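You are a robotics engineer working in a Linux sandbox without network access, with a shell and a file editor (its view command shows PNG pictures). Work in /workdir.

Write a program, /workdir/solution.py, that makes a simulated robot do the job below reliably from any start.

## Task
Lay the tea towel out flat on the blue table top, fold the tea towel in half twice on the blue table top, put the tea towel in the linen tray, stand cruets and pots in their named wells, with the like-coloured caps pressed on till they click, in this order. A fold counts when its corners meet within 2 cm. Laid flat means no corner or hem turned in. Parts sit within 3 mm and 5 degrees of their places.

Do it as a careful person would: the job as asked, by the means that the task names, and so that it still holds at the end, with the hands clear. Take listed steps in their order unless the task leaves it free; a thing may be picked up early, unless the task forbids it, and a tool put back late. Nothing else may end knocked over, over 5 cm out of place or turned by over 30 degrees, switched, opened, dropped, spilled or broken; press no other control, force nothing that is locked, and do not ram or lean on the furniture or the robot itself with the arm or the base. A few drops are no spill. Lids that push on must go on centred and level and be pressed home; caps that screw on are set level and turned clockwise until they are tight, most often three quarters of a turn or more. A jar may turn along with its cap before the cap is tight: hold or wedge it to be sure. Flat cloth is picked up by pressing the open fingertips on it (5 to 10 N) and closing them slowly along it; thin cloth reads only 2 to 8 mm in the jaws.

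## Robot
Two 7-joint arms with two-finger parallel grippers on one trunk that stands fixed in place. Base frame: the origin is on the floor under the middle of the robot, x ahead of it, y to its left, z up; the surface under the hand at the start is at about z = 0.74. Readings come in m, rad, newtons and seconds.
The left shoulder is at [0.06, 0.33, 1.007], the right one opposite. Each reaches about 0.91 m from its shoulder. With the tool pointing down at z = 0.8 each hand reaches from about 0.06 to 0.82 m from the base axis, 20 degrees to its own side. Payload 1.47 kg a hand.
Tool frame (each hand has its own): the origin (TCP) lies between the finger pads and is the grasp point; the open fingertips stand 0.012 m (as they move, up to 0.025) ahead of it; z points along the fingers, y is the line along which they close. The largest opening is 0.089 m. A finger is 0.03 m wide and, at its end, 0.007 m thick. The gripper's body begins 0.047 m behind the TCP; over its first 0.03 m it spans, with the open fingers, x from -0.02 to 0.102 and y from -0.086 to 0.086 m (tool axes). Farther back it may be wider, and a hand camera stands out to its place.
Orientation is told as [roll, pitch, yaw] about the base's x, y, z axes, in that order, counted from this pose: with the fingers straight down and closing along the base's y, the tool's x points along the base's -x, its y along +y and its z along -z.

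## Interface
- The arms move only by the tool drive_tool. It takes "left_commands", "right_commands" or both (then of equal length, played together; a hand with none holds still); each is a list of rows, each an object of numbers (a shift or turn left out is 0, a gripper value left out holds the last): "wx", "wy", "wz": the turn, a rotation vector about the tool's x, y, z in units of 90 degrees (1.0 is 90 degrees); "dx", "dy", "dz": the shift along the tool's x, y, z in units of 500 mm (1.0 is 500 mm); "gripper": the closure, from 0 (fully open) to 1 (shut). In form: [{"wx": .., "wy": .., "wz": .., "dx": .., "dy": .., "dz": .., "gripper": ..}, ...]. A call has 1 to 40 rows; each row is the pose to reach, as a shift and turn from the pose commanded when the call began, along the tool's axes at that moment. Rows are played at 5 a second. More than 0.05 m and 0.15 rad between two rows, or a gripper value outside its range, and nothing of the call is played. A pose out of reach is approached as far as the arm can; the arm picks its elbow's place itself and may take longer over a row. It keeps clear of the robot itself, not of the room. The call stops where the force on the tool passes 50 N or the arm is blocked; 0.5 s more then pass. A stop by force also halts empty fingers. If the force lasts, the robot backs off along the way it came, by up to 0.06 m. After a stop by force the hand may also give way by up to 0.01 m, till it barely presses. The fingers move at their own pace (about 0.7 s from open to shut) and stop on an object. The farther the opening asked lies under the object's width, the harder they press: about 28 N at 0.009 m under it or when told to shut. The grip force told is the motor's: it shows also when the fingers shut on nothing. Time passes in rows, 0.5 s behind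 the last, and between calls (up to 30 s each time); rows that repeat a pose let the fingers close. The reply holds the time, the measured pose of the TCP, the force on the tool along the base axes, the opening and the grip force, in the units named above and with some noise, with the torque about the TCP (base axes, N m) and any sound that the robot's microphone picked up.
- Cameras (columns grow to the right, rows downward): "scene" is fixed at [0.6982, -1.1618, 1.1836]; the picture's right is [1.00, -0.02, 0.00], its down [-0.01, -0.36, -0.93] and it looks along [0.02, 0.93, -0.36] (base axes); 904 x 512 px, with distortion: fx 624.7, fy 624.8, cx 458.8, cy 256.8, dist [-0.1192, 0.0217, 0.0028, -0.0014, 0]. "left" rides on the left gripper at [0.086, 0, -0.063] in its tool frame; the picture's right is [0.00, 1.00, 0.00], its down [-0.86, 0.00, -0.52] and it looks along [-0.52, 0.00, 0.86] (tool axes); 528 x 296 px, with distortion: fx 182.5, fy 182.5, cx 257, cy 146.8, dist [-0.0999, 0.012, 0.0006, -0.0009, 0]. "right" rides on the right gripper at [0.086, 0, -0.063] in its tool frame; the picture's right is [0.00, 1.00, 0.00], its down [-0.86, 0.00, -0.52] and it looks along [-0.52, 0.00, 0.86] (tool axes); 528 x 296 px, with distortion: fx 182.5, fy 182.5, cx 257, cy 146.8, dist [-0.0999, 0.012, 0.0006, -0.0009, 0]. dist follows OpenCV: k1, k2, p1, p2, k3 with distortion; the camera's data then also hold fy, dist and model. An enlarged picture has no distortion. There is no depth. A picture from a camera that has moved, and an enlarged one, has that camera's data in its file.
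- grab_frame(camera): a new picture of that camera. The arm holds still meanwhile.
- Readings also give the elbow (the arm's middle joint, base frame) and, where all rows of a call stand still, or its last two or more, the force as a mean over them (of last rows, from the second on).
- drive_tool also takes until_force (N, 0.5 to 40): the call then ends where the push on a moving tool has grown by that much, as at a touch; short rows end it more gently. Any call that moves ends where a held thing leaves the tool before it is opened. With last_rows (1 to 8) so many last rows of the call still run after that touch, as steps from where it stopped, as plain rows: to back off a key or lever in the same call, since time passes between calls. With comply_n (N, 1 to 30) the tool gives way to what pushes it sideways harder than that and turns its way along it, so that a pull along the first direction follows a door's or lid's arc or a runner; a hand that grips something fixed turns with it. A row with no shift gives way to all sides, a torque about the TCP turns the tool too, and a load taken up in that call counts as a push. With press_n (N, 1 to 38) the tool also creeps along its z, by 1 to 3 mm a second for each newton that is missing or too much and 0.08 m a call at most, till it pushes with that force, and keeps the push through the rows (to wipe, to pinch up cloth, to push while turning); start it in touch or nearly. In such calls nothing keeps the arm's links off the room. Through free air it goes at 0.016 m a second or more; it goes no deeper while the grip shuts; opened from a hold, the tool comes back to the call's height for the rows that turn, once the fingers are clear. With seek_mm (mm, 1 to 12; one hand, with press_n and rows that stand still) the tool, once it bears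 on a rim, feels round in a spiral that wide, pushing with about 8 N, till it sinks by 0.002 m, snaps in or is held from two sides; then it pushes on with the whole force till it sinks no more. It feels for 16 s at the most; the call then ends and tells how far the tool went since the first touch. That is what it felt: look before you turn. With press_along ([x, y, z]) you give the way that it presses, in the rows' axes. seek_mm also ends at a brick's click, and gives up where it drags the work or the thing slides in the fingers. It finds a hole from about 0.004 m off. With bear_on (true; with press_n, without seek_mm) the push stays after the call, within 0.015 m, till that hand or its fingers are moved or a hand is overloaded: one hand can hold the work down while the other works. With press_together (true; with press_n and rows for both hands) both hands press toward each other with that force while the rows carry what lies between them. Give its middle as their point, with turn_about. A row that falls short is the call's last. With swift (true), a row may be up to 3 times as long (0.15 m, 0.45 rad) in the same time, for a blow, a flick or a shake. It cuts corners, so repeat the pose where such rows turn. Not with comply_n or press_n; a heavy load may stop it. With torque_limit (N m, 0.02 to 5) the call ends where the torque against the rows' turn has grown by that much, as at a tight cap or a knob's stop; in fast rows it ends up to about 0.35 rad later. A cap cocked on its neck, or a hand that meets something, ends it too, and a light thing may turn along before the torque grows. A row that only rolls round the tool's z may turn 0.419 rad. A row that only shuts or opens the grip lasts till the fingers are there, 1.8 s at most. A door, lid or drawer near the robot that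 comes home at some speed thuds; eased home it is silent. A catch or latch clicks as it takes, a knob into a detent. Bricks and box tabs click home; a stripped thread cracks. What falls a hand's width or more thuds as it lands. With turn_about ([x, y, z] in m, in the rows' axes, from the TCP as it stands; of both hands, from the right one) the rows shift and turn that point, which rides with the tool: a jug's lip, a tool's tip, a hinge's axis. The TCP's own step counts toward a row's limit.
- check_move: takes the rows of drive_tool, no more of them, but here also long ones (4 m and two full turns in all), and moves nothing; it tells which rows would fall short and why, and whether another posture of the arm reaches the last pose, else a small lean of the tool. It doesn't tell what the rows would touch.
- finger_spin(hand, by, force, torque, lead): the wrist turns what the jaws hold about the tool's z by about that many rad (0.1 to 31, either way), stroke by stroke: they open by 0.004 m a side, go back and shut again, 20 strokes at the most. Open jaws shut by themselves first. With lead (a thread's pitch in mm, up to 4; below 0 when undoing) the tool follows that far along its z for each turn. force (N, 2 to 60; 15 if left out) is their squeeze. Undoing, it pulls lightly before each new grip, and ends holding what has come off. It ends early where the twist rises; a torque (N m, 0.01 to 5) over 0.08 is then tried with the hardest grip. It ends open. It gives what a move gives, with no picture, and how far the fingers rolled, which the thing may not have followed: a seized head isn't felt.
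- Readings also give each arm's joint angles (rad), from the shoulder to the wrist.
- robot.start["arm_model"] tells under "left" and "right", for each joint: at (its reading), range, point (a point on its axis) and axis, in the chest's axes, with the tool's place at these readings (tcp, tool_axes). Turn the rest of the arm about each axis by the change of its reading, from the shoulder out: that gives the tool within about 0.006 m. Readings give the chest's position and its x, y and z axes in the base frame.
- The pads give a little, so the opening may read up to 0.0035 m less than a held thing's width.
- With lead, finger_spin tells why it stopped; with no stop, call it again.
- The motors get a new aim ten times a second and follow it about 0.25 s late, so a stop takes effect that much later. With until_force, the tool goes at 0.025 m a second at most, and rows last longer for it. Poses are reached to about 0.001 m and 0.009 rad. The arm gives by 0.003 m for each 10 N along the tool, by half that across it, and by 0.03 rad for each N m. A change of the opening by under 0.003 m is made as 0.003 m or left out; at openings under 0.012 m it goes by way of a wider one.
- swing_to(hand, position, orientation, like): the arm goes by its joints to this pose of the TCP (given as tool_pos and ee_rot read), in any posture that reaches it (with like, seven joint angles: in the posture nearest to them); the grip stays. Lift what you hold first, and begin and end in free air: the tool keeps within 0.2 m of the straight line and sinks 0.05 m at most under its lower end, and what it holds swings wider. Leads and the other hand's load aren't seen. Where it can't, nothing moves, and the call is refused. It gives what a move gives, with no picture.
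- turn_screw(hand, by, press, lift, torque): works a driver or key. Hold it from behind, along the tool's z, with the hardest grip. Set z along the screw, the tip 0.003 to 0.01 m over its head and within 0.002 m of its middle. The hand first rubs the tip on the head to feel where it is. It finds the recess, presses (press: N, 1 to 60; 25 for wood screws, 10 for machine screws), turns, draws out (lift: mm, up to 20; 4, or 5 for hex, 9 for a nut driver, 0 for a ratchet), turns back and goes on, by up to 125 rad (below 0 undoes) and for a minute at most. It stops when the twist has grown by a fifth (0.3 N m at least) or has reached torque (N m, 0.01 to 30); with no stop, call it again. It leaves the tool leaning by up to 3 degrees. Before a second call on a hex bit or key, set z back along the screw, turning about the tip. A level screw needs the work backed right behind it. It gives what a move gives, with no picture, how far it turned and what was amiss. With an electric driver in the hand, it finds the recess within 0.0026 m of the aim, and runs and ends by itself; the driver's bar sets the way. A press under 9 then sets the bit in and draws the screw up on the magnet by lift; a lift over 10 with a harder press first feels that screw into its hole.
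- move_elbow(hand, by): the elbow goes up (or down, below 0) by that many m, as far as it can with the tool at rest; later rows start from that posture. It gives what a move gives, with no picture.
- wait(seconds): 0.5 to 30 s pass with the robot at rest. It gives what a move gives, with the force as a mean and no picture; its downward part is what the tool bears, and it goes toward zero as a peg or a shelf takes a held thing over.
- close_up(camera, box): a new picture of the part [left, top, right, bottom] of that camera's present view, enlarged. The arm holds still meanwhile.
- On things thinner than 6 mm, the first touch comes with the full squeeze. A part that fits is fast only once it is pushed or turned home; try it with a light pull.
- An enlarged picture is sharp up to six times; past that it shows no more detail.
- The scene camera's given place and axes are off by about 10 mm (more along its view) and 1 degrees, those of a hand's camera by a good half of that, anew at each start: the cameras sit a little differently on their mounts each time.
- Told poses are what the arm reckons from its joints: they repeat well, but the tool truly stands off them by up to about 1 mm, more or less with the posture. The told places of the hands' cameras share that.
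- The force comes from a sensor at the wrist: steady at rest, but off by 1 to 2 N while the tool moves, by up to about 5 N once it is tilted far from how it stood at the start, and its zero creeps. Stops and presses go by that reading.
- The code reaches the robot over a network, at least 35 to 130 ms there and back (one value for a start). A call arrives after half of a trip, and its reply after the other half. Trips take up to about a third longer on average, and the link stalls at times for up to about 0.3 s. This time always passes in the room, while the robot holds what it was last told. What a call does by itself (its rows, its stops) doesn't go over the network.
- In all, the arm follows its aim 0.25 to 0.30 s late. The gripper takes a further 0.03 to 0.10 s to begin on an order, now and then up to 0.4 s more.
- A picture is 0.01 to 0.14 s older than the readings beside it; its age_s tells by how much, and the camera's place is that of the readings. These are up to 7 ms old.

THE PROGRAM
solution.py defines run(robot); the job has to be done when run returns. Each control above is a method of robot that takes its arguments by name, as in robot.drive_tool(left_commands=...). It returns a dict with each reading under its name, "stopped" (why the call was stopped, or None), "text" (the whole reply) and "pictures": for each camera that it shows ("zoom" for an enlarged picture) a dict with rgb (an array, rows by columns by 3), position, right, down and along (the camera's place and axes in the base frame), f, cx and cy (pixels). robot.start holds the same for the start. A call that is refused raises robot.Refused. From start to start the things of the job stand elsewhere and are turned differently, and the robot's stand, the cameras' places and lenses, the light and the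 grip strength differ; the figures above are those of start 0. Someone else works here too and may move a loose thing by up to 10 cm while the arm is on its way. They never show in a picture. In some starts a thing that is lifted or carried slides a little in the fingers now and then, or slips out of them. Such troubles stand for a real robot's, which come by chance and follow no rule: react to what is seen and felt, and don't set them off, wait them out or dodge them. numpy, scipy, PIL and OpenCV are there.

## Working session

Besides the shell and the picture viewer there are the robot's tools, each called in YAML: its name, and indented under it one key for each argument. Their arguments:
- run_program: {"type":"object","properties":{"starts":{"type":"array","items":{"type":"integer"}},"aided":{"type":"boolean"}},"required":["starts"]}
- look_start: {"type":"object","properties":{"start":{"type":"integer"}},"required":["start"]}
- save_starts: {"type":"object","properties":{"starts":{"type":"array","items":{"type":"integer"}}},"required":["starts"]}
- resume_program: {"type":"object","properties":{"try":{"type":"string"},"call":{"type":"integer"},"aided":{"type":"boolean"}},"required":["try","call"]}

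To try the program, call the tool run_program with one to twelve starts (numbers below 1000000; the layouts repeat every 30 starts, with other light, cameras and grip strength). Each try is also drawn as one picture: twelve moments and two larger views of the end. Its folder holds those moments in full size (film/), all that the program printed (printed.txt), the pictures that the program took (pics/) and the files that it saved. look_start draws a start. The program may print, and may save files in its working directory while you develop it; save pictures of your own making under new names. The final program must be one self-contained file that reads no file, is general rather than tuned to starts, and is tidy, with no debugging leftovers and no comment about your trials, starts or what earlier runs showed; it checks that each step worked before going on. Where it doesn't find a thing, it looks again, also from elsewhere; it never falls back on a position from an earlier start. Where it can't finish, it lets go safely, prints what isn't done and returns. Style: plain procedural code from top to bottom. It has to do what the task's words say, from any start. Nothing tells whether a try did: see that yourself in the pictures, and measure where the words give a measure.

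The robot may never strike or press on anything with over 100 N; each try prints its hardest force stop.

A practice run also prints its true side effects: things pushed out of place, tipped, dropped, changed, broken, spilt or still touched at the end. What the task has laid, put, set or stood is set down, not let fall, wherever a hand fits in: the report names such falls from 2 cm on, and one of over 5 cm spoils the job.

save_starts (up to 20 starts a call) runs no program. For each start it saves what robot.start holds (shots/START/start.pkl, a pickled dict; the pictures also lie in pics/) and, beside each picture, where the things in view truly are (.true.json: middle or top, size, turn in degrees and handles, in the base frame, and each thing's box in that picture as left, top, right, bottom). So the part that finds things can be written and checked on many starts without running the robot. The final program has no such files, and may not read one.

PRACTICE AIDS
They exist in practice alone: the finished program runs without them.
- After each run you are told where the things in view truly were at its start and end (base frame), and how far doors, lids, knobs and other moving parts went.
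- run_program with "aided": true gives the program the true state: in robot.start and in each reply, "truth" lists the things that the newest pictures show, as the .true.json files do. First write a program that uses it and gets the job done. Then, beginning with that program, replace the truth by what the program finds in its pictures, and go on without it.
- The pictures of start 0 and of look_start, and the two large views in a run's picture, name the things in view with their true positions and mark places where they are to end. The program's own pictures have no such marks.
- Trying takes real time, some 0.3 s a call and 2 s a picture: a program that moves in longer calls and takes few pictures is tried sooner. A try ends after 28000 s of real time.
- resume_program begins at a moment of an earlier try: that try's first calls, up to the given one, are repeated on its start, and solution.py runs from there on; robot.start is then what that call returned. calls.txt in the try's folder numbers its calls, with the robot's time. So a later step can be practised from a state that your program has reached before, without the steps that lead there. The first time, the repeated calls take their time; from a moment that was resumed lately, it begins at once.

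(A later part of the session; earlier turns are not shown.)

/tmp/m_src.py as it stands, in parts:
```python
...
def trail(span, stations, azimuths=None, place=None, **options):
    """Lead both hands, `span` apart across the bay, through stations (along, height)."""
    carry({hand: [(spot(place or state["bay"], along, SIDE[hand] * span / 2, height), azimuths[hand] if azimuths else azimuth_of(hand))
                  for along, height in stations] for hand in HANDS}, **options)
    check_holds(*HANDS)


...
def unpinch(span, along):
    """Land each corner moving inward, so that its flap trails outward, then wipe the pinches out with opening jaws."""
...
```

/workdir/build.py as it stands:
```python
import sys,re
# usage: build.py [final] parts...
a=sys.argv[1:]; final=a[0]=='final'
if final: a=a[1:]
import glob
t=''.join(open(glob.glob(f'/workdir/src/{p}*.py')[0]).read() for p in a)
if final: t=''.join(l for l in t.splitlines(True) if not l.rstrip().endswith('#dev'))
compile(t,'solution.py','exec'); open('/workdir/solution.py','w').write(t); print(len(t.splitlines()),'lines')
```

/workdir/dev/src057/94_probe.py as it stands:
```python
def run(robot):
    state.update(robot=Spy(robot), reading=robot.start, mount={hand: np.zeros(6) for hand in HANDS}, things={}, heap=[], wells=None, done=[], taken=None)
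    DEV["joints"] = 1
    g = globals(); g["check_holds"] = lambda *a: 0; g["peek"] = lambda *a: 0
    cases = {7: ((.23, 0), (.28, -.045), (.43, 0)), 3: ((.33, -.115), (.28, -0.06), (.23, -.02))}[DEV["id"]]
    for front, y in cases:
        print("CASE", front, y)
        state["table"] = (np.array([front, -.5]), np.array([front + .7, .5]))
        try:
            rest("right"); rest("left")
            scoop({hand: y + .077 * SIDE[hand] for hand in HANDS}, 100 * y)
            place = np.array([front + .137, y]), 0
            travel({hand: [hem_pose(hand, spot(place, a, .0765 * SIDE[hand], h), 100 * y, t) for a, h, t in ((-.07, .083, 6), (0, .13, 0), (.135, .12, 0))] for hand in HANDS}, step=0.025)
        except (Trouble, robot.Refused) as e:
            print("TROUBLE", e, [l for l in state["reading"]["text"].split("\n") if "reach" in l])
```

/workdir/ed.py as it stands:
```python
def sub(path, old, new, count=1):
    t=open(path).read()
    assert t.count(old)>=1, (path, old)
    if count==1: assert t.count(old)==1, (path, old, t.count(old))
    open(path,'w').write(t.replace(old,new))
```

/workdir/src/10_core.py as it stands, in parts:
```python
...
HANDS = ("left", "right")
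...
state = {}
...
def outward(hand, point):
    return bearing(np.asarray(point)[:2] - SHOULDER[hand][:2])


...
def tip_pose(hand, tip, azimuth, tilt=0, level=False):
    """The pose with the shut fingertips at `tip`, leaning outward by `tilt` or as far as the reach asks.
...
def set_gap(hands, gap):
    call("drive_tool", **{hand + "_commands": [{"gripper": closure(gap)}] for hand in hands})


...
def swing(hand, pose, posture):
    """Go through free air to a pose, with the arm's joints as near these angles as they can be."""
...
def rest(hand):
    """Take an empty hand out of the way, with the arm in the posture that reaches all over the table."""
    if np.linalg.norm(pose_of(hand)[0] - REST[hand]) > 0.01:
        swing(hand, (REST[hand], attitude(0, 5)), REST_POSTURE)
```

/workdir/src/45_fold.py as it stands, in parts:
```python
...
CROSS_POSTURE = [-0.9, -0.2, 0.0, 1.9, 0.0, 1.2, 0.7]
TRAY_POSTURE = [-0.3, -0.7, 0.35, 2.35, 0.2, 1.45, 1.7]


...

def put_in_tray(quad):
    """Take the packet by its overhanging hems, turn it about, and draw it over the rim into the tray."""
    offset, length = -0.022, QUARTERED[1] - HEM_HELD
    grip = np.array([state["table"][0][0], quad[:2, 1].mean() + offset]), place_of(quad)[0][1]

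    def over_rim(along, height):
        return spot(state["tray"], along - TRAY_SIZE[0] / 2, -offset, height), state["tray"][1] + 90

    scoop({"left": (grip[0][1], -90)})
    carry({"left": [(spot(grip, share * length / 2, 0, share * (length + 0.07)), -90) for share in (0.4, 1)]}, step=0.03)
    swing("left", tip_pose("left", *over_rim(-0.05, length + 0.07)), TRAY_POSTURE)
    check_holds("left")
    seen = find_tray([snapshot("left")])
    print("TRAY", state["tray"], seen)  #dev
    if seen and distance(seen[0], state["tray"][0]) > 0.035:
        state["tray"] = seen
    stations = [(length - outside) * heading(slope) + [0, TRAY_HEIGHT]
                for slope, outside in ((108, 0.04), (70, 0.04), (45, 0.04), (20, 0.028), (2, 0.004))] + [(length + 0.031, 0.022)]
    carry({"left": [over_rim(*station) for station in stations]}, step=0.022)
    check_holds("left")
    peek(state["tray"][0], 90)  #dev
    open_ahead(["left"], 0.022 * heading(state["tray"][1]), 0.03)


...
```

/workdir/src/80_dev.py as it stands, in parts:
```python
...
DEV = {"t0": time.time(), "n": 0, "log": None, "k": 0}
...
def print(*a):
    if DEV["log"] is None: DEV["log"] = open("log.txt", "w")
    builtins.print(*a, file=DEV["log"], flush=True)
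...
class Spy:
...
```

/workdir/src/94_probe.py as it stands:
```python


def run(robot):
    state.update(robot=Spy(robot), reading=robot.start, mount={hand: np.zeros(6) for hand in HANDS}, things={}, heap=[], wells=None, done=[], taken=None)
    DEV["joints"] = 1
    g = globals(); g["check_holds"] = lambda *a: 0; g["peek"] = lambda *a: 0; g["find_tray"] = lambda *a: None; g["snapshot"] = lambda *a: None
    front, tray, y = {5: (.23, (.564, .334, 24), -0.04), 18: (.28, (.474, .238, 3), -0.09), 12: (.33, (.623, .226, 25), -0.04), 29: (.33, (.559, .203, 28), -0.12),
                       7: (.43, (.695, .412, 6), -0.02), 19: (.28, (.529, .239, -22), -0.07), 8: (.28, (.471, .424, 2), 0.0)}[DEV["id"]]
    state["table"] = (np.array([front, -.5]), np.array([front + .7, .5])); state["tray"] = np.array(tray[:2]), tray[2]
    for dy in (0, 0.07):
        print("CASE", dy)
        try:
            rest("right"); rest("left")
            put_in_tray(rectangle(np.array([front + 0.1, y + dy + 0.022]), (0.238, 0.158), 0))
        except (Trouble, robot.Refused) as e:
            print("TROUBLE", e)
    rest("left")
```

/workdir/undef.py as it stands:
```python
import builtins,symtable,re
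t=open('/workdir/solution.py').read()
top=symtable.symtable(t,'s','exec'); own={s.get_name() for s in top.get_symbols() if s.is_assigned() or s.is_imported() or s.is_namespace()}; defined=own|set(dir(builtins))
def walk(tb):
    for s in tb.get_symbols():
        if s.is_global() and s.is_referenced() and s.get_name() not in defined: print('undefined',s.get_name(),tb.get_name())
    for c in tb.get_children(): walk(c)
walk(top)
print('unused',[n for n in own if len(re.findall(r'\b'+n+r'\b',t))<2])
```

```bash
cd /workdir; for s in 18 19 12 29 5 7 8; do echo == $s; grep -E "TROUBLE|STOP|put_in_tray" runs/060_start$s/log.txt | sed 's/F\[[^]]*\] g[^ ]*//' | cut -c1-200 | head -40; done
```

```text
== 18
4 scoop<put_in_tray t12/19 L[296,-90,744]  E[224,228,1234] J[21,32,44,127,-68,41,27]
5 scoop<put_in_tray t18/31 L[284,-90,782]  E[200,244,1255] J[17,26,50,129,-61,42,23]
7 put_in_tray t22/36 L[390,-89,1056]  E[198,291,1268] J[-5,24,71,88,-23,84,-23]
8 swing<put_in_tray t25/40 L[262,249,1055]  E[-152,291,1212] J[-6,-56,16,142,14,92,96]
9 put_in_tray t30/46 L[564,265,786]  E[226,351,1253] J[-14,25,22,119,-14,39,111]
10 open_ahead<put_in_tray t32/49 L[586,267,786]  E[240,352,1243] J[-13,28,21,114,-15,41,110]
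14 scoop<put_in_tray t40/59 L[296,-19,744]  E[185,254,1266] J[18,21,39,140,-68,30,26]
15 scoop<put_in_tray t46/66 L[283,-20,782]  E[144,270,1286] J[15,12,45,144,-55,29,17]
17 put_in_tray t50/71 L[392,-19,1055]  E[98,292,1300] J[-3,1,50,102,0,78,-43]
18 swing<put_in_tray t53/75 L[264,249,1056]  E[-150,291,1214] J[-6,-56,16,142,13,92,96]
19 put_in_tray t59/82 L[564,264,787]  E[225,350,1254] J[-14,24,22,119,-14,39,111]
20 open_ahead<put_in_tray t60/85 L[586,264,787]  E[239,351,1244] J[-13,28,21,114,-15,41,110]
== 19
4 scoop<put_in_tray t11/14 L[296,-71,745]  E[221,240,1241] J[17,30,46,131,-70,39,28]
5 scoop<put_in_tray t17/21 L[284,-70,782]  E[191,255,1264] J[14,23,51,133,-60,39,22]
7 put_in_tray t21/27 L[389,-71,1055]  E[189,305,1274] J[-12,22,76,92,-21,83,-25]
8 swing<put_in_tray t23/31 L[342,338,1055]  E[-83,349,1267] J[6,-39,-5,136,-3,83,70]
9 put_in_tray t29/37 L[622,224,787]  E[259,293,1225] J[10,33,0,103,0,44,78]
10 open_ahead<put_in_tray t31/40 L[642,216,786]  E[272,289,1212] J[11,36,0,97,0,47,79]
14 scoop<put_in_tray t39/50 L[296,0,745]  E[200,279,1265] J[4,23,51,143,-74,33,29]
15 scoop<put_in_tray t44/55 L[283,0,781]  E[147,287,1289] J[-1,12,59,147,-59,30,19]
17 put_in_tray t48/61 L[390,0,1056]  E[163,362,1284] J[-46,21,103,105,-21,81,-28]
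18 swing<put_in_tray t51/65 L[342,338,1056]  E[-83,350,1267] J[6,-39,-5,136,-3,83,70]
19 put_in_tray t56/71 L[623,227,786]  E[260,294,1225] J[10,33,0,103,-1,44,79]
20 open_ahead<put_in_tray t58/73 L[643,219,786]  E[272,290,1212] J[11,36,0,97,-1,47,80]
== 12
4 scoop<put_in_tray t11/14 L[345,-40,744]  E[215,252,1249] J[16,27,38,132,-68,32,20]
5 scoop<put_in_tray t17/24 L[333,-40,782]  E[183,265,1270] J[13,20,44,135,-58,33,14]
7 put_in_tray t20/30 L[440,-40,1055]  E[181,298,1277] J[-7,18,61,89,-16,82,-35]
8 swing<put_in_tray t24/34 L[423,157,1055]  E[7,247,1288] J[-34,-25,49,117,18,80,124]
9 put_in_tray t30/40 L[697,284,787]  E[309,397,1156] J[-22,52,37,81,-33,58,137]
10 open_ahead<put_in_tray t32/43 L[717,293,786]  E[319,393,1140] J[-20,55,36,74,-33,61,134]
14 scoop<put_in_tray t41/54 L[346,29,744]  E[170,261,1275] J[24,16,21,144,-67,19,17]
15 scoop<put_in_tray t47/60 L[333,30,782]  E[127,279,1293] J[21,7,27,148,-52,21,6]
17 put_in_tray t51/66 L[440,29,1056]  E[106,296,1299] J[12,1,27,101,-1,78,-51]
18 swing<put_in_tray t55/70 L[423,157,1056]  E[6,248,1288] J[-33,-25,48,117,18,80,124]
19 put_in_tray t60/76 L[696,284,786]  E[309,398,1156] J[-22,52,38,81,-34,59,137]
20 open_ahead<put_in_tray t62/78 L[716,294,786]  E[319,393,1139] J[-20,55,36,74,-34,62,135]
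== 29
4 scoop<put_in_tray t11/15 L[347,-120,745]  E[246,218,1211] J[22,39,42,117,-68,43,20]
5 scoop<put_in_tray t17/27 L[333,-120,782]  E[225,230,1233] J[20,33,46,119,-61,45,17]
7 put_in_tray t21/36 L[439,-121,1056]  E[236,245,1231] J[12,35,60,70,-30,91,-24]
8 swing<put_in_tray t25/40 L[363,124,1056]  E[-50,216,1259] J[-32,-38,48,122,28,86,126]
9 put_in_tray t30/46 L[574,232,876]  E[207,395,1257] J[-39,26,56,112,-27,56,147] STOP stopped in row 19 (left hand): the arm was blocked (forearm on something outside); the com
TROUBLE stopped in row 19 (left hand): the arm was blocked (forearm on something outside); the commanded pose is now the measured one
13 scoop<put_in_tray t41/61 L[345,-51,744]  E[206,238,1249] J[23,27,32,130,-64,30,18]
14 scoop<put_in_tray t47/71 L[333,-50,782]  E[177,253,1270] J[20,19,37,133,-55,33,12]
16 put_in_tray t51/76 L[439,-50,1056]  E[175,286,1278] J[1,17,52,88,-13,81,-36]
17 swing<put_in_tray t55/80 L[363,124,1055]  E[-50,218,1260] J[-31,-38,48,122,27,86,126]
18 put_in_tray t60/86 L[579,234,868]  E[213,393,1254] J[-37,27,53,111,-27,55,147] STOP stopped in row 19 (left hand): the arm was blocked (forearm on something outside); the com
TROUBLE stopped in row 19 (left hand): the arm was blocked (forearm on something outside); the commanded pose is now the measured one
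== 5
4 scoop<put_in_tray t11/17 L[246,-41,745]  E[12,181,1260] J[-57,-24,130,146,4,13,-17]
5 scoop<put_in_tray t17/33 L[233,-40,782]  E[10,221,1279] J[-42,-18,115,147,-4,20,-12]
7 put_in_tray t21/39 L[340,-41,1056]  E[125,327,1298] J[-48,11,107,105,-11,78,-28]
8 swing<put_in_tray t24/43 L[363,269,1055]  E[-61,240,1264] J[-27,-39,28,132,17,84,107]
9 put_in_tray t30/49 L[639,393,788]  E[259,415,1211] J[-29,37,27,100,-22,48,122]
10 open_ahead<put_in_tray t32/52 L[660,402,787]  E[272,417,1197] J[-28,41,26,94,-22,50,121]
14 scoop<put_in_tray t41/63 L[246,30,745]  E[34,221,1283] J[-52,-16,117,158,-21,8,-2]
15 scoop<put_in_tray t46/72 L[233,31,782]  E[35,276,1299] J[-7,-9,73,160,-27,17,1]
17 put_in_tray t50/77 L[341,29,1055]  E[26,316,1302] J[17,-15,27,116,7,78,-49]
18 swing<put_in_tray t54/81 L[363,269,1056]  E[-61,237,1262] J[-28,-39,28,132,18,84,107]
19 put_in_tray t60/86 L[639,391,786]  E[261,416,1209] J[-30,38,27,100,-22,48,122]
20 open_ahead<put_in_tray t62/89 L[658,400,786]  E[273,417,1196] J[-28,41,26,94,-22,50,121]
== 7
4 scoop<put_in_tray t12/16 L[446,-20,745]  E[257,280,1224] J[5,35,40,122,-70,34,8]
5 scoop<put_in_tray t17/27 L[433,-20,782]  E[231,287,1247] J[2,28,44,125,-62,35,4]
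7 put_in_tray t21/33 L[541,-19,1055]  E[251,284,1230] J[1,35,56,68,-28,91,-39]
8 swing<put_in_tray t24/37 L[484,412,1055]  E[68,315,1304] J[-32,-10,19,112,3,77,82]
9 put_in_tray t29/43 L[779,442,787]  E[328,397,1118] J[-17,58,13,62,-14,51,94]
10 open_ahead<put_in_tray t31/46 L[801,444,788]  E[342,391,1081] J[-14,66,13,48,-14,57,92]
14 scoop<put_in_tray t40/56 L[447,49,745]  E[192,244,1259] J[32,22,2,135,-53,13,-5]
15 scoop<put_in_tray t45/68 L[434,50,782]  E[163,266,1279] J[28,14,8,138,-45,18,-12]
17 put_in_tray t49/73 L[539,50,1055]  E[181,282,1274] J[14,16,20,83,-5,82,-56]
18 swing<put_in_tray t52/76 L[484,412,1055]  E[66,320,1304] J[-25,-10,13,113,2,77,83]
19 put_in_tray t58/82 L[778,443,786]  E[328,395,1118] J[-16,58,12,62,-13,51,93]
20 open_ahead<put_in_tray t60/85 L[800,445,787]  E[342,389,1080] J[-14,66,11,48,-12,58,92]
== 8
4 scoop<put_in_tray t11/11 L[295,1,745]  E[201,281,1265] J[3,23,52,143,-75,33,29]
5 scoop<put_in_tray t17/16 L[283,0,781]  E[150,289,1288] J[-3,12,60,147,-59,30,19]
7 put_in_tray t20/22 L[390,0,1055]  E[167,363,1283] J[-44,22,102,104,-22,81,-28]
8 swing<put_in_tray t24/26 L[260,438,1055]  E[-126,273,1233] J[-19,-51,-6,142,-5,89,70]
9 put_in_tray t29/32 L[563,448,788]  E[221,367,1254] J[-13,24,-1,118,1,38,78]
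10 open_ahead<put_in_tray t31/35 L[584,449,788]  E[235,368,1245] J[-12,27,-1,113,1,40,78]
14 scoop<put_in_tray t39/42 L[295,70,744]  E[145,286,1289] J[8,10,37,154,-76,18,26]
15 scoop<put_in_tray t44/49 L[283,70,782]  E[65,293,1302] J[8,-6,43,161,-42,15,1]
17 put_in_tray t48/53 L[391,69,1055]  E[45,321,1304] J[21,-12,15,115,3,77,-54]
18 swing<put_in_tray t52/57 L[260,439,1056]  E[-126,272,1232] J[-19,-51,-6,142,-5,89,69]
19 put_in_tray t57/62 L[562,449,786]  E[222,368,1254] J[-13,24,-1,118,0,38,78]
20 open_ahead<put_in_tray t59/64 L[583,450,787]  E[236,369,1244] J[-12,27,-1,112,0,40,79]
```

```bash
cd /workdir && python3 - <<'EOF'
from ed import sub
sub("src/45_fold.py", '''TRAY_POSTURE = [-0.3, -0.7, 0.35, 2.35, 0.2, 1.45, 1.7]
''', '')
sub("src/45_fold.py", '''    swing("left", tip_pose("left", *over_rim(-0.05, length + 0.07)), TRAY_POSTURE)
''', '''    tip, azimuth = over_rim(-0.05, length + 0.07)
    swing("left", tip_pose("left", tip, azimuth), tucked_posture(-outward("left", tip), azimuth))
''')
sub("src/45_fold.py", '''def put_in_tray(quad):
''', '''def tucked_posture(inward, azimuth):
    """Joint angles that keep the left elbow in line with its shoulder, and off a wall beside it, with the hand turned inward."""
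    return np.radians([0, -40, 0.7 * inward, 130, 0.45 * inward, 85, azimuth + 0.5 * inward]).tolist()


def put_in_tray(quad):
''')
sub("src/94_probe.py", "for dy in (0, 0.07):", "for dy in (0.03,):")
EOF
python3 build.py 10 20 30 35 40 45 50 80 94
```

```text
1994 lines
```

run_program:
  starts: [18,12,29,8]
  aided: true

```text
start 18: the program ran to its end; ended at 37 s after 12 calls; force stops 0; side effects: none; picture: runs/061_start18/film.png
truly, at the start (base frame, m): tea towel middle [0.498, -0.032, 0.761], its own corners [[0.629, 0.0, 0.741], [0.53, 0.008, 0.741], [0.385, -0.137, 0.741], [0.459, 0.01, 0.77]], 21% lying open; blue table top top [0.63, -0.05, 0.74], turned 90.0 degrees; linen tray top [0.474, 0.238, 0.745], turned -177.0 degrees; wooden cruet stand middle [0.65, -0.475, 0.752], turned 109.0 degrees; oil cruet middle [0.384, -0.455, 0.791], turned -162.0 degrees; vinegar cruet middle [0.516, -0.239, 0.791], turned 43.0 degrees; salt pot middle [0.337, -0.562, 0.77], turned 152.0 degrees; pepper pot middle [0.408, -0.354, 0.77], turned -80.0 degrees; green cruet cap middle [0.346, -0.201, 0.75], turned -87.0 degrees; purple cruet cap middle [0.432, -0.216, 0.75], turned 47.0 degrees; linen tray middle [0.474, 0.238, 0.765], turned -177.0 degrees; red thumb nut middle [0.51, -0.69, 0.748], turned 90.0 degrees; red thumb nut middle [0.42, -0.69, 0.748], turned 90.0 degrees
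truly, at the end (base frame, m): tea towel middle [0.498, -0.032, 0.761], its own corners [[0.629, 0.0, 0.741], [0.53, 0.008, 0.741], [0.385, -0.137, 0.741], [0.459, 0.01, 0.77]], 21% lying open; blue table top top [0.63, -0.05, 0.74], turned 90.0 degrees; linen tray top [0.474, 0.238, 0.745], turned -177.0 degrees; wooden cruet stand middle [0.65, -0.475, 0.752], turned 109.0 degrees; oil cruet middle [0.384, -0.455, 0.791], turned -162.0 degrees; vinegar cruet middle [0.516, -0.239, 0.791], turned 43.0 degrees; salt pot middle [0.337, -0.562, 0.77], turned 152.0 degrees; pepper pot middle [0.408, -0.354, 0.77], turned -80.0 degrees; green cruet cap middle [0.346, -0.201, 0.75], turned -87.0 degrees; purple cruet cap middle [0.432, -0.216, 0.75], turned 47.0 degrees; linen tray middle [0.474, 0.238, 0.765], turned -177.0 degrees; red thumb nut middle [0.42, -0.69, 0.748], turned 90.0 degrees; red thumb nut middle [0.51, -0.69, 0.748], turned 90.0 degrees; silver trough middle [0.4, -0.753, 0.748], turned -90.0 degrees

start 12: the program ran to its end; ended at 37 s after 12 calls; force stops 0; side effects: none; picture: runs/061_start12/film.png
truly, at the start (base frame, m): tea towel middle [0.556, -0.058, 0.759], its own corners [[0.676, -0.079, 0.741], [0.598, -0.031, 0.741], [0.411, -0.123, 0.741], [0.451, -0.112, 0.741]], 19% lying open; blue table top top [0.68, -0.05, 0.74], turned 90.0 degrees; linen tray top [0.623, 0.226, 0.745], turned -155.0 degrees; wooden cruet stand middle [0.82, -0.466, 0.752], turned -88.0 degrees; oil cruet middle [0.548, -0.543, 0.791], turned 26.0 degrees; vinegar cruet middle [0.568, -0.238, 0.791], turned 173.0 degrees; salt pot middle [0.417, -0.557, 0.77], turned -13.0 degrees; pepper pot middle [0.376, -0.345,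 0.77], turned -36.0 degrees; green cruet cap middle [0.637, -0.319, 0.75], turned 86.0 degrees; purple cruet cap middle [0.435, -0.344, 0.75], turned 64.0 degrees; linen tray middle [0.623, 0.226, 0.765], turned -155.0 degrees
truly, at the end (base frame, m): tea towel middle [0.556, -0.058, 0.759], its own corners [[0.676, -0.079, 0.741], [0.598, -0.031, 0.741], [0.411, -0.123, 0.741], [0.451, -0.112, 0.741]], 19% lying open; blue table top top [0.68, -0.05, 0.74], turned 90.0 degrees; linen tray top [0.623, 0.226, 0.745], turned -155.0 degrees; wooden cruet stand middle [0.82, -0.466, 0.752], turned -88.0 degrees; oil cruet middle [0.548, -0.543, 0.791], turned 26.0 degrees; vinegar cruet middle [0.568, -0.238, 0.791], turned 173.0 degrees; salt pot middle [0.417, -0.557, 0.77], turned -13.0 degrees; pepper pot middle [0.376, -0.345, 0.77], turned -36.0 degrees; green cruet cap middle [0.637, -0.319, 0.75], turned 86.0 degrees; purple cruet cap middle [0.435, -0.344, 0.75], turned 64.0 degrees; red thumb nut middle [0.47, -0.69, 0.748], turned 90.0 degrees; linen tray middle [0.623, 0.226, 0.765], turned -155.0 degrees; silver trough middle [0.45, -0.753, 0.748], turned -90.0 degrees; red thumb nut middle [0.56, -0.69, 0.748], turned 90.0 degrees

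start 29: the program ran to its end; ended at 38 s after 12 calls; force stops 0; side effects: none; picture: runs/061_start29/film.png
truly, at the start (base frame, m): tea towel middle [0.499, -0.068, 0.76], its own corners [[0.609, -0.026, 0.741], [0.517, -0.001, 0.741], [0.415, -0.192, 0.765], [0.416, -0.183, 0.749]], 21% lying open; blue table top top [0.68, -0.05, 0.74], turned 90.0 degrees; linen tray top [0.559, 0.203, 0.745], turned -152.0 degrees; wooden cruet stand middle [0.765, -0.285, 0.752], turned 178.0 degrees; oil cruet middle [0.47, -0.18, 0.791], turned 179.0 degrees; vinegar cruet middle [0.453, -0.252, 0.791], turned -74.0 degrees; salt pot middle [0.437, -0.474, 0.77], turned 144.0 degrees; pepper pot middle [0.421, -0.571, 0.77], turned -100.0 degrees; green cruet cap middle [0.604, -0.396, 0.75], turned 166.0 degrees; purple cruet cap middle [0.62, -0.281, 0.75], turned 101.0 degrees; linen tray middle [0.559, 0.203, 0.765], turned -152.0 degrees
truly, at the end (base frame, m): tea towel middle [0.501, -0.068, 0.759], its own corners [[0.609, -0.026, 0.741], [0.517, -0.001, 0.741], [0.41, -0.194, 0.764], [0.418, -0.179, 0.742]], 21% lying open; blue table top top [0.68, -0.05, 0.74], turned 90.0 degrees; linen tray top [0.559, 0.203, 0.745], turned -152.0 degrees; wooden cruet stand middle [0.765, -0.285, 0.752], turned 178.0 degrees; oil cruet middle [0.47, -0.18, 0.791], turned 179.0 degrees; vinegar cruet middle [0.453, -0.252, 0.791], turned -74.0 degrees; salt pot middle [0.437, -0.474, 0.77], turned 144.0 degrees; pepper pot middle [0.421, -0.571, 0.77], turned -100.0 degrees; green cruet cap middle [0.604, -0.396, 0.75], turned 166.0 degrees; purple cruet cap middle [0.62, -0.281, 0.75], turned 101.0 degrees; linen tray middle [0.559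, 0.203, 0.765], turned -152.0 degrees; red thumb nut middle [0.47, -0.69, 0.748], turned 90.0 degrees; silver trough middle [0.45, -0.753, 0.748], turned -90.0 degrees

start 8: the program ran to its end; ended at 35 s after 12 calls; force stops 0; side effects: none; picture: runs/061_start8/film.png
truly, at the start (base frame, m): tea towel middle [0.497, 0.132, 0.762], its own corners [[0.614, 0.165, 0.743], [0.523, 0.195, 0.741], [0.409, 0.01, 0.746], [0.452, 0.121, 0.768]], 20% lying open; blue table top top [0.63, 0.1, 0.74], turned 90.0 degrees; linen tray top [0.471, 0.424, 0.745], turned -178.0 degrees; wooden cruet stand middle [0.759, -0.173, 0.752], turned 89.0 degrees; oil cruet middle [0.636, -0.116, 0.791], turned -167.0 degrees; vinegar cruet middle [0.4, -0.195, 0.791], turned 37.0 degrees; salt pot middle [0.449, -0.091, 0.77], turned 109.0 degrees; pepper pot middle [0.315, -0.258, 0.77], turned -142.0 degrees; green cruet cap middle [0.677, -0.311, 0.75], turned -151.0 degrees; purple cruet cap middle [0.369, -0.371, 0.75], turned -51.0 degrees; red thumb nut middle [0.42, -0.54, 0.748], turned 90.0 degrees; linen tray middle [0.471, 0.424, 0.765], turned -178.0 degrees
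truly, at the end (base frame, m): tea towel middle [0.497, 0.132, 0.762], its own corners [[0.614, 0.165, 0.743], [0.523, 0.195, 0.741], [0.402, 0.01, 0.744], [0.452, 0.121, 0.767]], 20% lying open; blue table top top [0.63, 0.1, 0.74], turned 90.0 degrees; linen tray top [0.471, 0.424, 0.745], turned -178.0 degrees; wooden cruet stand middle [0.759, -0.173, 0.752], turned 89.0 degrees; oil cruet middle [0.636, -0.116, 0.791], turned -167.0 degrees; vinegar cruet middle [0.4, -0.195, 0.791], turned 37.0 degrees; salt pot middle [0.449, -0.091, 0.77], turned 109.0 degrees; pepper pot middle [0.315, -0.258, 0.77], turned -142.0 degrees; green cruet cap middle [0.677, -0.311, 0.75], turned -151.0 degrees; purple cruet cap middle [0.369, -0.371, 0.75], turned -51.0 degrees; red thumb nut middle [0.42, -0.54, 0.748], turned 90.0 degrees; silver trough middle [0.4, -0.603, 0.748], turned -90.0 degrees; linen tray middle [0.471, 0.424, 0.765], turned -178.0 degrees; red thumb nut middle [0.51, -0.54, 0.748], turned 90.0 degrees; silver trough middle [0.4, -0.669, 0.748], turned -90.0 degrees; silver trough middle [0.4, -0.735, 0.748], turned -90.0 degrees
```

```bash
cd /workdir; for s in 18 12 29 8; do echo == $s; grep -E "TROUBLE|STOP|put_in_tray" runs/061_start$s/log.txt | sed 's/F\[[^]]*\] g[^ ]*//' | cut -c1-200 | head -40; done
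```

```text
== 18
4 scoop<put_in_tray t12/15 L[295,-60,745]  E[214,244,1247] J[17,28,45,132,-69,38,27]
5 scoop<put_in_tray t18/24 L[283,-60,782]  E[185,260,1268] J[13,21,52,135,-60,38,22]
7 put_in_tray t22/28 L[392,-60,1055]  E[177,308,1280] J[-15,19,76,94,-19,81,-27]
8 swing<put_in_tray t25/32 L[263,249,1055]  E[-141,361,1224] J[10,-53,7,143,5,90,107]
9 put_in_tray t30/39 L[564,265,786]  E[222,316,1256] J[4,23,4,119,-3,38,102]
10 open_ahead<put_in_tray t32/41 L[587,266,787]  E[236,315,1247] J[4,26,3,114,-3,40,102]
== 12
4 scoop<put_in_tray t11/14 L[346,-11,744]  E[210,269,1257] J[10,25,41,136,-72,30,22]
5 scoop<put_in_tray t17/21 L[333,-10,782]  E[170,280,1279] J[6,16,47,140,-58,30,13]
7 put_in_tray t20/27 L[439,-11,1056]  E[159,310,1287] J[-17,14,67,95,-13,80,-39]
8 swing<put_in_tray t25/32 L[424,157,1056]  E[19,297,1300] J[-10,-18,30,118,9,78,132]
9 put_in_tray t30/38 L[696,286,787]  E[305,357,1174] J[-10,46,20,83,-18,54,129]
10 open_ahead<put_in_tray t32/40 L[716,296,787]  E[316,357,1157] J[-10,50,19,76,-17,57,127]
== 29
4 scoop<put_in_tray t11/15 L[347,-90,744]  E[228,226,1230] J[22,33,37,122,-65,38,19]
5 scoop<put_in_tray t17/28 L[333,-90,782]  E[206,241,1251] J[19,27,43,125,-59,40,16]
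7 put_in_tray t21/33 L[441,-89,1056]  E[216,269,1253] J[6,28,58,78,-23,87,-28]
8 swing<put_in_tray t25/38 L[363,124,1056]  E[-35,275,1284] J[-13,-29,37,123,17,81,136]
9 put_in_tray t30/45 L[631,265,787]  E[269,368,1215] J[-17,36,26,102,-21,47,138]
10 open_ahead<put_in_tray t33/48 L[651,274,787]  E[280,373,1203] J[-17,40,27,96,-22,49,137]
== 8
4 scoop<put_in_tray t11/15 L[295,29,745]  E[154,267,1282] J[21,13,30,149,-69,21,25]
5 scoop<put_in_tray t16/23 L[283,29,782]  E[101,284,1298] J[18,2,36,153,-49,21,10]
7 put_in_tray t20/30 L[390,31,1056]  E[64,307,1304] J[17,-7,23,110,3,77,-50]
8 swing<put_in_tray t24/34 L[260,439,1056]  E[-142,323,1226] J[-6,-53,-14,142,-11,90,78]
9 put_in_tray t29/42 L[563,448,788]  E[229,341,1252] J[1,25,-14,117,10,39,72]
10 open_ahead<put_in_tray t31/45 L[584,449,788]  E[242,342,1242] J[0,28,-14,112,10,41,72]
```

```bash
cd /workdir && cp src/94_probe.py dev/94_probe_tray.py && cat > src/94_probe.py <<'EOF'


def run(robot):
    state.update(robot=Spy(robot), reading=robot.start, mount={hand: np.zeros(6) for hand in HANDS}, things={}, heap=[], wells=None, done=[], taken=None)
    DEV["joints"] = 1
    g = globals(); g["check_holds"] = lambda *a: 0
    front, tray, y = {5: (.23, (.564, .334, 24), -0.04), 18: (.28, (.474, .238, 3), -0.09), 12: (.33, (.623, .226, 25), -0.04), 29: (.33, (.559, .203, 28), -0.12),
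                       7: (.43, (.695, .412, 6), 0.05), 19: (.28, (.529, .239, -22), -0.07), 8: (.28, (.471, .424, 2), 0.0)}[DEV["id"]]
    state["table"] = (np.array([front, -.5]), np.array([front + .7, .5])); state["tray"] = np.array(tray[:2]), tray[2]
    state["bay"] = np.array([front + 0.02, y]), 0; state["stand"] = np.array([0.7, -0.45]), 0
    try:
        rest("right"); rest("left"); set_gap(HANDS, 0)
        azimuths = {hand: 0 for hand in HANDS}
        trail(0.24, [(0.1, 0.4), (0.37, 0.1), (0.425, 0.035)], azimuths, step=0.03)
        unpinch(0.24, 0.44)
    except (Trouble, robot.Refused) as e:
        print("TROUBLE", e)
EOF
grep -n "def plan_bay" -A32 src/50_items.py; python3 build.py 10 20 30 35 40 45 50 80 94
```

```text
364:def plan_bay():
365-    """The place, between tray and stand, in which the towel is to be spread."""
366-    others = [rectangle(state[kind][0], size, state[kind][1]) for kind, size in (("tray", TRAY_SIZE), ("stand", STAND_SIZE))]
367-
368-    def merit(place):
369-        outline = rectangle(place[0] + TOWEL_LENGTH / 2 * heading(place[1]), (TOWEL_LENGTH, TOWEL_WIDTH), place[1])
370-        room = [separation(outline, other) for other in others]
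371-        reach = max(distance(outline[3], SHOULDER["left"]), distance(outline[2], SHOULDER["right"]))
372-        return min(*room, 0.04) + 0.1 * min(*room, 0.08) - 0.001 * abs(place[1]) - 0.02 * abs(place[0][1]) - max(0.0, reach - 0.88)
373-
374-    front = max(state["table"][0][0] + 0.025, 0.31)
375-    state["bay"] = max(((np.array([front + TOWEL_WIDTH / 2 * abs(heading(yaw)[1]), y]), yaw)
376-                        for yaw in range(-16, 17, 4) for y in np.arange(-0.2, 0.2, 0.01)), key=merit)
377-
378-
379-def out_of_the_way(name, places):
380-    """By how much a thing standing at these places would be out of the way of the work on the towel."""
381-    margin = {0.02: 0.06, 0.06: 0.085, 0.102: 0.16}[SHAPE[name]["height"]]
382-    room = clear_of(places, (bay(0.2, 0)[:2], state["bay"][1]), (0.7, TOWEL_WIDTH))
383-    return np.minimum(room, np.linalg.norm(places[:, None] - state["heap"], axis=-1).min(axis=1) + 0.02) - margin
384-
385-
386-def park(name, top):
387-    """Move a thing that is in the towel's way over to the right."""
388-    here = state["things"][name]
389-    if out_of_the_way(name, here[None])[0] > -0.01:
390-        return True
391-    places = table_points(0.01, 0.04 if top[2] else 0.07)
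392-    reach = np.linalg.norm(places - SHOULDER["right"][:2], axis=1)
393-    places = places[(reach > 0.3) & (reach < 0.72) & (places[:, 1] < bay(0.2, 0)[1])]
394-    apart = np.min([np.linalg.norm(places - place, axis=1) - 0.07 for other, place in state["things"].items() if other != name]
395-                   + [clear_of(places, state["stand"], STAND_SIZE) - 0.055], axis=0) - 0.03 * (not top[2])
396-    merit = 2 * np.minimum(apart, 0) + np.minimum(out_of_the_way(name, places), 0) + 0.1 * np.minimum(apart, 0.03)
1994 lines
```

run_program:
  starts: [18,7]
  aided: true

```text
start 18: the program ran to its end; ended at 27 s after 10 calls; force stops 0; side effects: none; picture: runs/062_start18/film.png
truly, at the start (base frame, m): tea towel middle [0.498, -0.032, 0.761], its own corners [[0.629, 0.0, 0.741], [0.53, 0.008, 0.741], [0.385, -0.137, 0.741], [0.459, 0.01, 0.77]], 21% lying open; blue table top top [0.63, -0.05, 0.74], turned 90.0 degrees; linen tray top [0.474, 0.238, 0.745], turned -177.0 degrees; wooden cruet stand middle [0.65, -0.475, 0.752], turned 109.0 degrees; oil cruet middle [0.384, -0.455, 0.791], turned -162.0 degrees; vinegar cruet middle [0.516, -0.239, 0.791], turned 43.0 degrees; salt pot middle [0.337, -0.562, 0.77], turned 152.0 degrees; pepper pot middle [0.408, -0.354, 0.77], turned -80.0 degrees; green cruet cap middle [0.346, -0.201, 0.75], turned -87.0 degrees; purple cruet cap middle [0.432, -0.216, 0.75], turned 47.0 degrees; linen tray middle [0.474, 0.238, 0.765], turned -177.0 degrees; red thumb nut middle [0.51, -0.69, 0.748], turned 90.0 degrees; red thumb nut middle [0.42, -0.69, 0.748], turned 90.0 degrees
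truly, at the end (base frame, m): tea towel middle [0.498, -0.032, 0.761], its own corners [[0.629, 0.0, 0.741], [0.53, 0.008, 0.741], [0.385, -0.137, 0.741], [0.459, 0.01, 0.77]], 21% lying open; blue table top top [0.63, -0.05, 0.74], turned 90.0 degrees; linen tray top [0.474, 0.238, 0.745], turned -177.0 degrees; wooden cruet stand middle [0.65, -0.475, 0.752], turned 109.0 degrees; oil cruet middle [0.384, -0.455, 0.791], turned -162.0 degrees; vinegar cruet middle [0.516, -0.239, 0.791], turned 43.0 degrees; salt pot middle [0.337, -0.562, 0.77], turned 152.0 degrees; pepper pot middle [0.408, -0.354, 0.77], turned -80.0 degrees; green cruet cap middle [0.346, -0.201, 0.75], turned -87.0 degrees; purple cruet cap middle [0.432, -0.216, 0.75], turned 47.0 degrees; linen tray middle [0.474, 0.238, 0.765], turned -177.0 degrees

start 7: the program ran to its end; ended at 28 s after 10 calls; force stops 0; side effects: none; picture: runs/062_start7/film.png
truly, at the start (base frame, m): tea towel middle [0.634, 0.037, 0.758], its own corners [[0.765, 0.062, 0.741], [0.675, 0.086, 0.741], [0.514, -0.063, 0.777], [0.531, -0.071, 0.758]], 22% lying open; blue table top top [0.78, 0.05, 0.74], turned 90.0 degrees; linen tray top [0.695, 0.412, 0.745], turned -174.0 degrees; wooden cruet stand middle [0.734, -0.323, 0.752], turned -91.0 degrees; oil cruet middle [0.601, -0.362, 0.791], turned 176.0 degrees; vinegar cruet middle [0.496, -0.307, 0.791], turned 77.0 degrees; salt pot middle [0.538, -0.413, 0.77], turned -29.0 degrees; pepper pot middle [0.613, -0.167, 0.77], turned -3.0 degrees; green cruet cap middle [0.635, -0.446, 0.75], turned 177.0 degrees; purple cruet cap middle [0.73, -0.172, 0.75], turned 51.0 degrees; red thumb nut middle [0.57, -0.59,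 0.748], turned 90.0 degrees; red thumb nut middle [0.66, -0.59, 0.748], turned 90.0 degrees; silver trough middle [0.55, -0.653, 0.748], turned -90.0 degrees
truly, at the end (base frame, m): tea towel middle [0.634, 0.037, 0.758], its own corners [[0.765, 0.062, 0.741], [0.675, 0.086, 0.741], [0.514, -0.063, 0.777], [0.531, -0.071, 0.758]], 22% lying open; blue table top top [0.78, 0.05, 0.74], turned 90.0 degrees; linen tray top [0.695, 0.412, 0.745], turned -174.0 degrees; wooden cruet stand middle [0.734, -0.323, 0.752], turned -91.0 degrees; oil cruet middle [0.601, -0.362, 0.791], turned 176.0 degrees; vinegar cruet middle [0.496, -0.307, 0.791], turned 77.0 degrees; salt pot middle [0.538, -0.413, 0.77], turned -29.0 degrees; pepper pot middle [0.613, -0.167, 0.77], turned -3.0 degrees; green cruet cap middle [0.635, -0.446, 0.75], turned 177.0 degrees; purple cruet cap middle [0.73, -0.172, 0.75], turned 51.0 degrees; linen tray middle [0.695, 0.412, 0.765], turned -174.0 degrees
```

```bash
cd /workdir; for s in 18 7; do echo == $s; cat runs/062_start$s/log.txt | cut -c1-330 | head -40; done
```

```text
== 18
1 swing<rest t4/7 R[370,-520,1120] F[0,0,0] g88.8/0 E[-31,-340,1290] J[-5,-27,-21,117,-7,84,-24]
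2 swing<rest t8/12 L[420,300,1121] F[0,0,0] g88.8/0 E[-20,340,1294] J[7,-26,-1,118,-1,83,6]
3 set_gap<_run_code t10/14 L[420,300,1120] F[0,0,0] g0.0/15 E[-20,340,1294] J[7,-26,-1,118,-1,83,6] R[370,-520,1120] F[0,0,0] g0.0/18 E[-31,-340,1290] J[-5,-27,-21,117,-7,84,-24]
4 trail t16/24 L[722,31,799] F[0,0,0] g0.0/14 E[319,238,1121] J[17,57,13,61,-13,54,30] R[726,-211,800] F[1,0,0] g0.0/17 E[321,-294,1145] J[7,52,6,67,-5,61,12]
5 unpinch t19/28 L[733,10,771] F[0,0,0] g0.0/14 E[317,215,1103] J[23,61,8,60,-18,47,36] R[739,-229,795] F[0,0,0] g0.0/17 E[329,-300,1131] J[5,55,5,63,-5,62,11]
6 unpinch t21/32 R[740,-191,768] F[0,0,0] g0.0/18 E[334,-282,1113] J[9,59,5,60,-6,60,14]
8 unpinch<_run_code t25/39 L[737,56,766] F[0,1,2] g44.3/0 E[326,236,1103] J[18,61,9,59,-15,51,30] R[739,-235,764] F[0,0,1] g44.3/0 E[335,-302,1117] J[5,58,5,62,-5,60,10]
10 rise<unpinch t27/43 L[733,56,964] F[0,0,-1] g44.3/0 E[285,259,1188] J[15,43,13,62,-10,60,27] R[736,-235,965] F[0,0,0] g44.3/0 E[288,-306,1197] J[5,40,6,62,-4,72,10]
== 7
1 swing<rest t4/6 R[370,-520,1121] F[0,0,0] g88.8/0 E[-33,-343,1289] J[-4,-28,-22,117,-8,84,-23]
2 swing<rest t7/12 L[420,300,1120] F[0,0,0] g88.8/0 E[-21,340,1293] J[6,-26,-1,118,-1,83,6]
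3 set_gap<_run_code t9/15 L[420,300,1120] F[0,0,0] g0.0/22 E[-21,340,1293] J[6,-26,-1,118,-1,83,6] R[370,-520,1120] F[0,0,0] g0.0/19 E[-33,-343,1289] J[-4,-28,-22,117,-8,84,-23]
4 trail t17/27 L[860,172,795] F[0,0,0] g0.0/22 E[343,281,1085] J[9,65,3,60,-5,21,14] R[857,-76,792] F[1,0,0] g0.0/19 E[341,-251,1064] J[15,69,3,60,-10,5,25]
5 unpinch t19/32 L[871,150,770] F[0,0,0] g0.0/23 E[336,229,1051] J[23,72,-19,62,-7,2,32] R[868,-90,795] F[1,-2,1] g0.0/19 E[313,-174,1026] J[38,79,-41,62,-2,-6,50]
6 unpinch t21/35 R[869,-49,768] F[1,-2,1] g0.0/19 E[314,-177,985] J[38,87,-45,49,1,0,54]
8 unpinch<_run_code t26/43 L[872,194,768] F[0,-2,3] g43.6/0 E[344,263,1063] J[15,69,-9,61,-8,8,23] R[868,-97,766] F[0,-2,2] g44.0/0 E[320,-185,1011] J[35,81,-38,58,-3,-5,48]
10 rise<unpinch t28/47 L[873,195,956] F[0,0,0] g43.6/0 E[313,273,1153] J[14,51,-6,62,-8,27,17] R[869,-96,952] F[1,-2,0] g44.0/0 E[296,-198,1131] J[35,56,-30,68,-8,5,37]
```

```bash
cd /workdir && python3 build.py 10 20 30 35 40 45 50 60 80 && python3 undef.py; mkdir -p dev/src063 && cp src/*.py dev/src063/
```

```text
2010 lines
unused []
```

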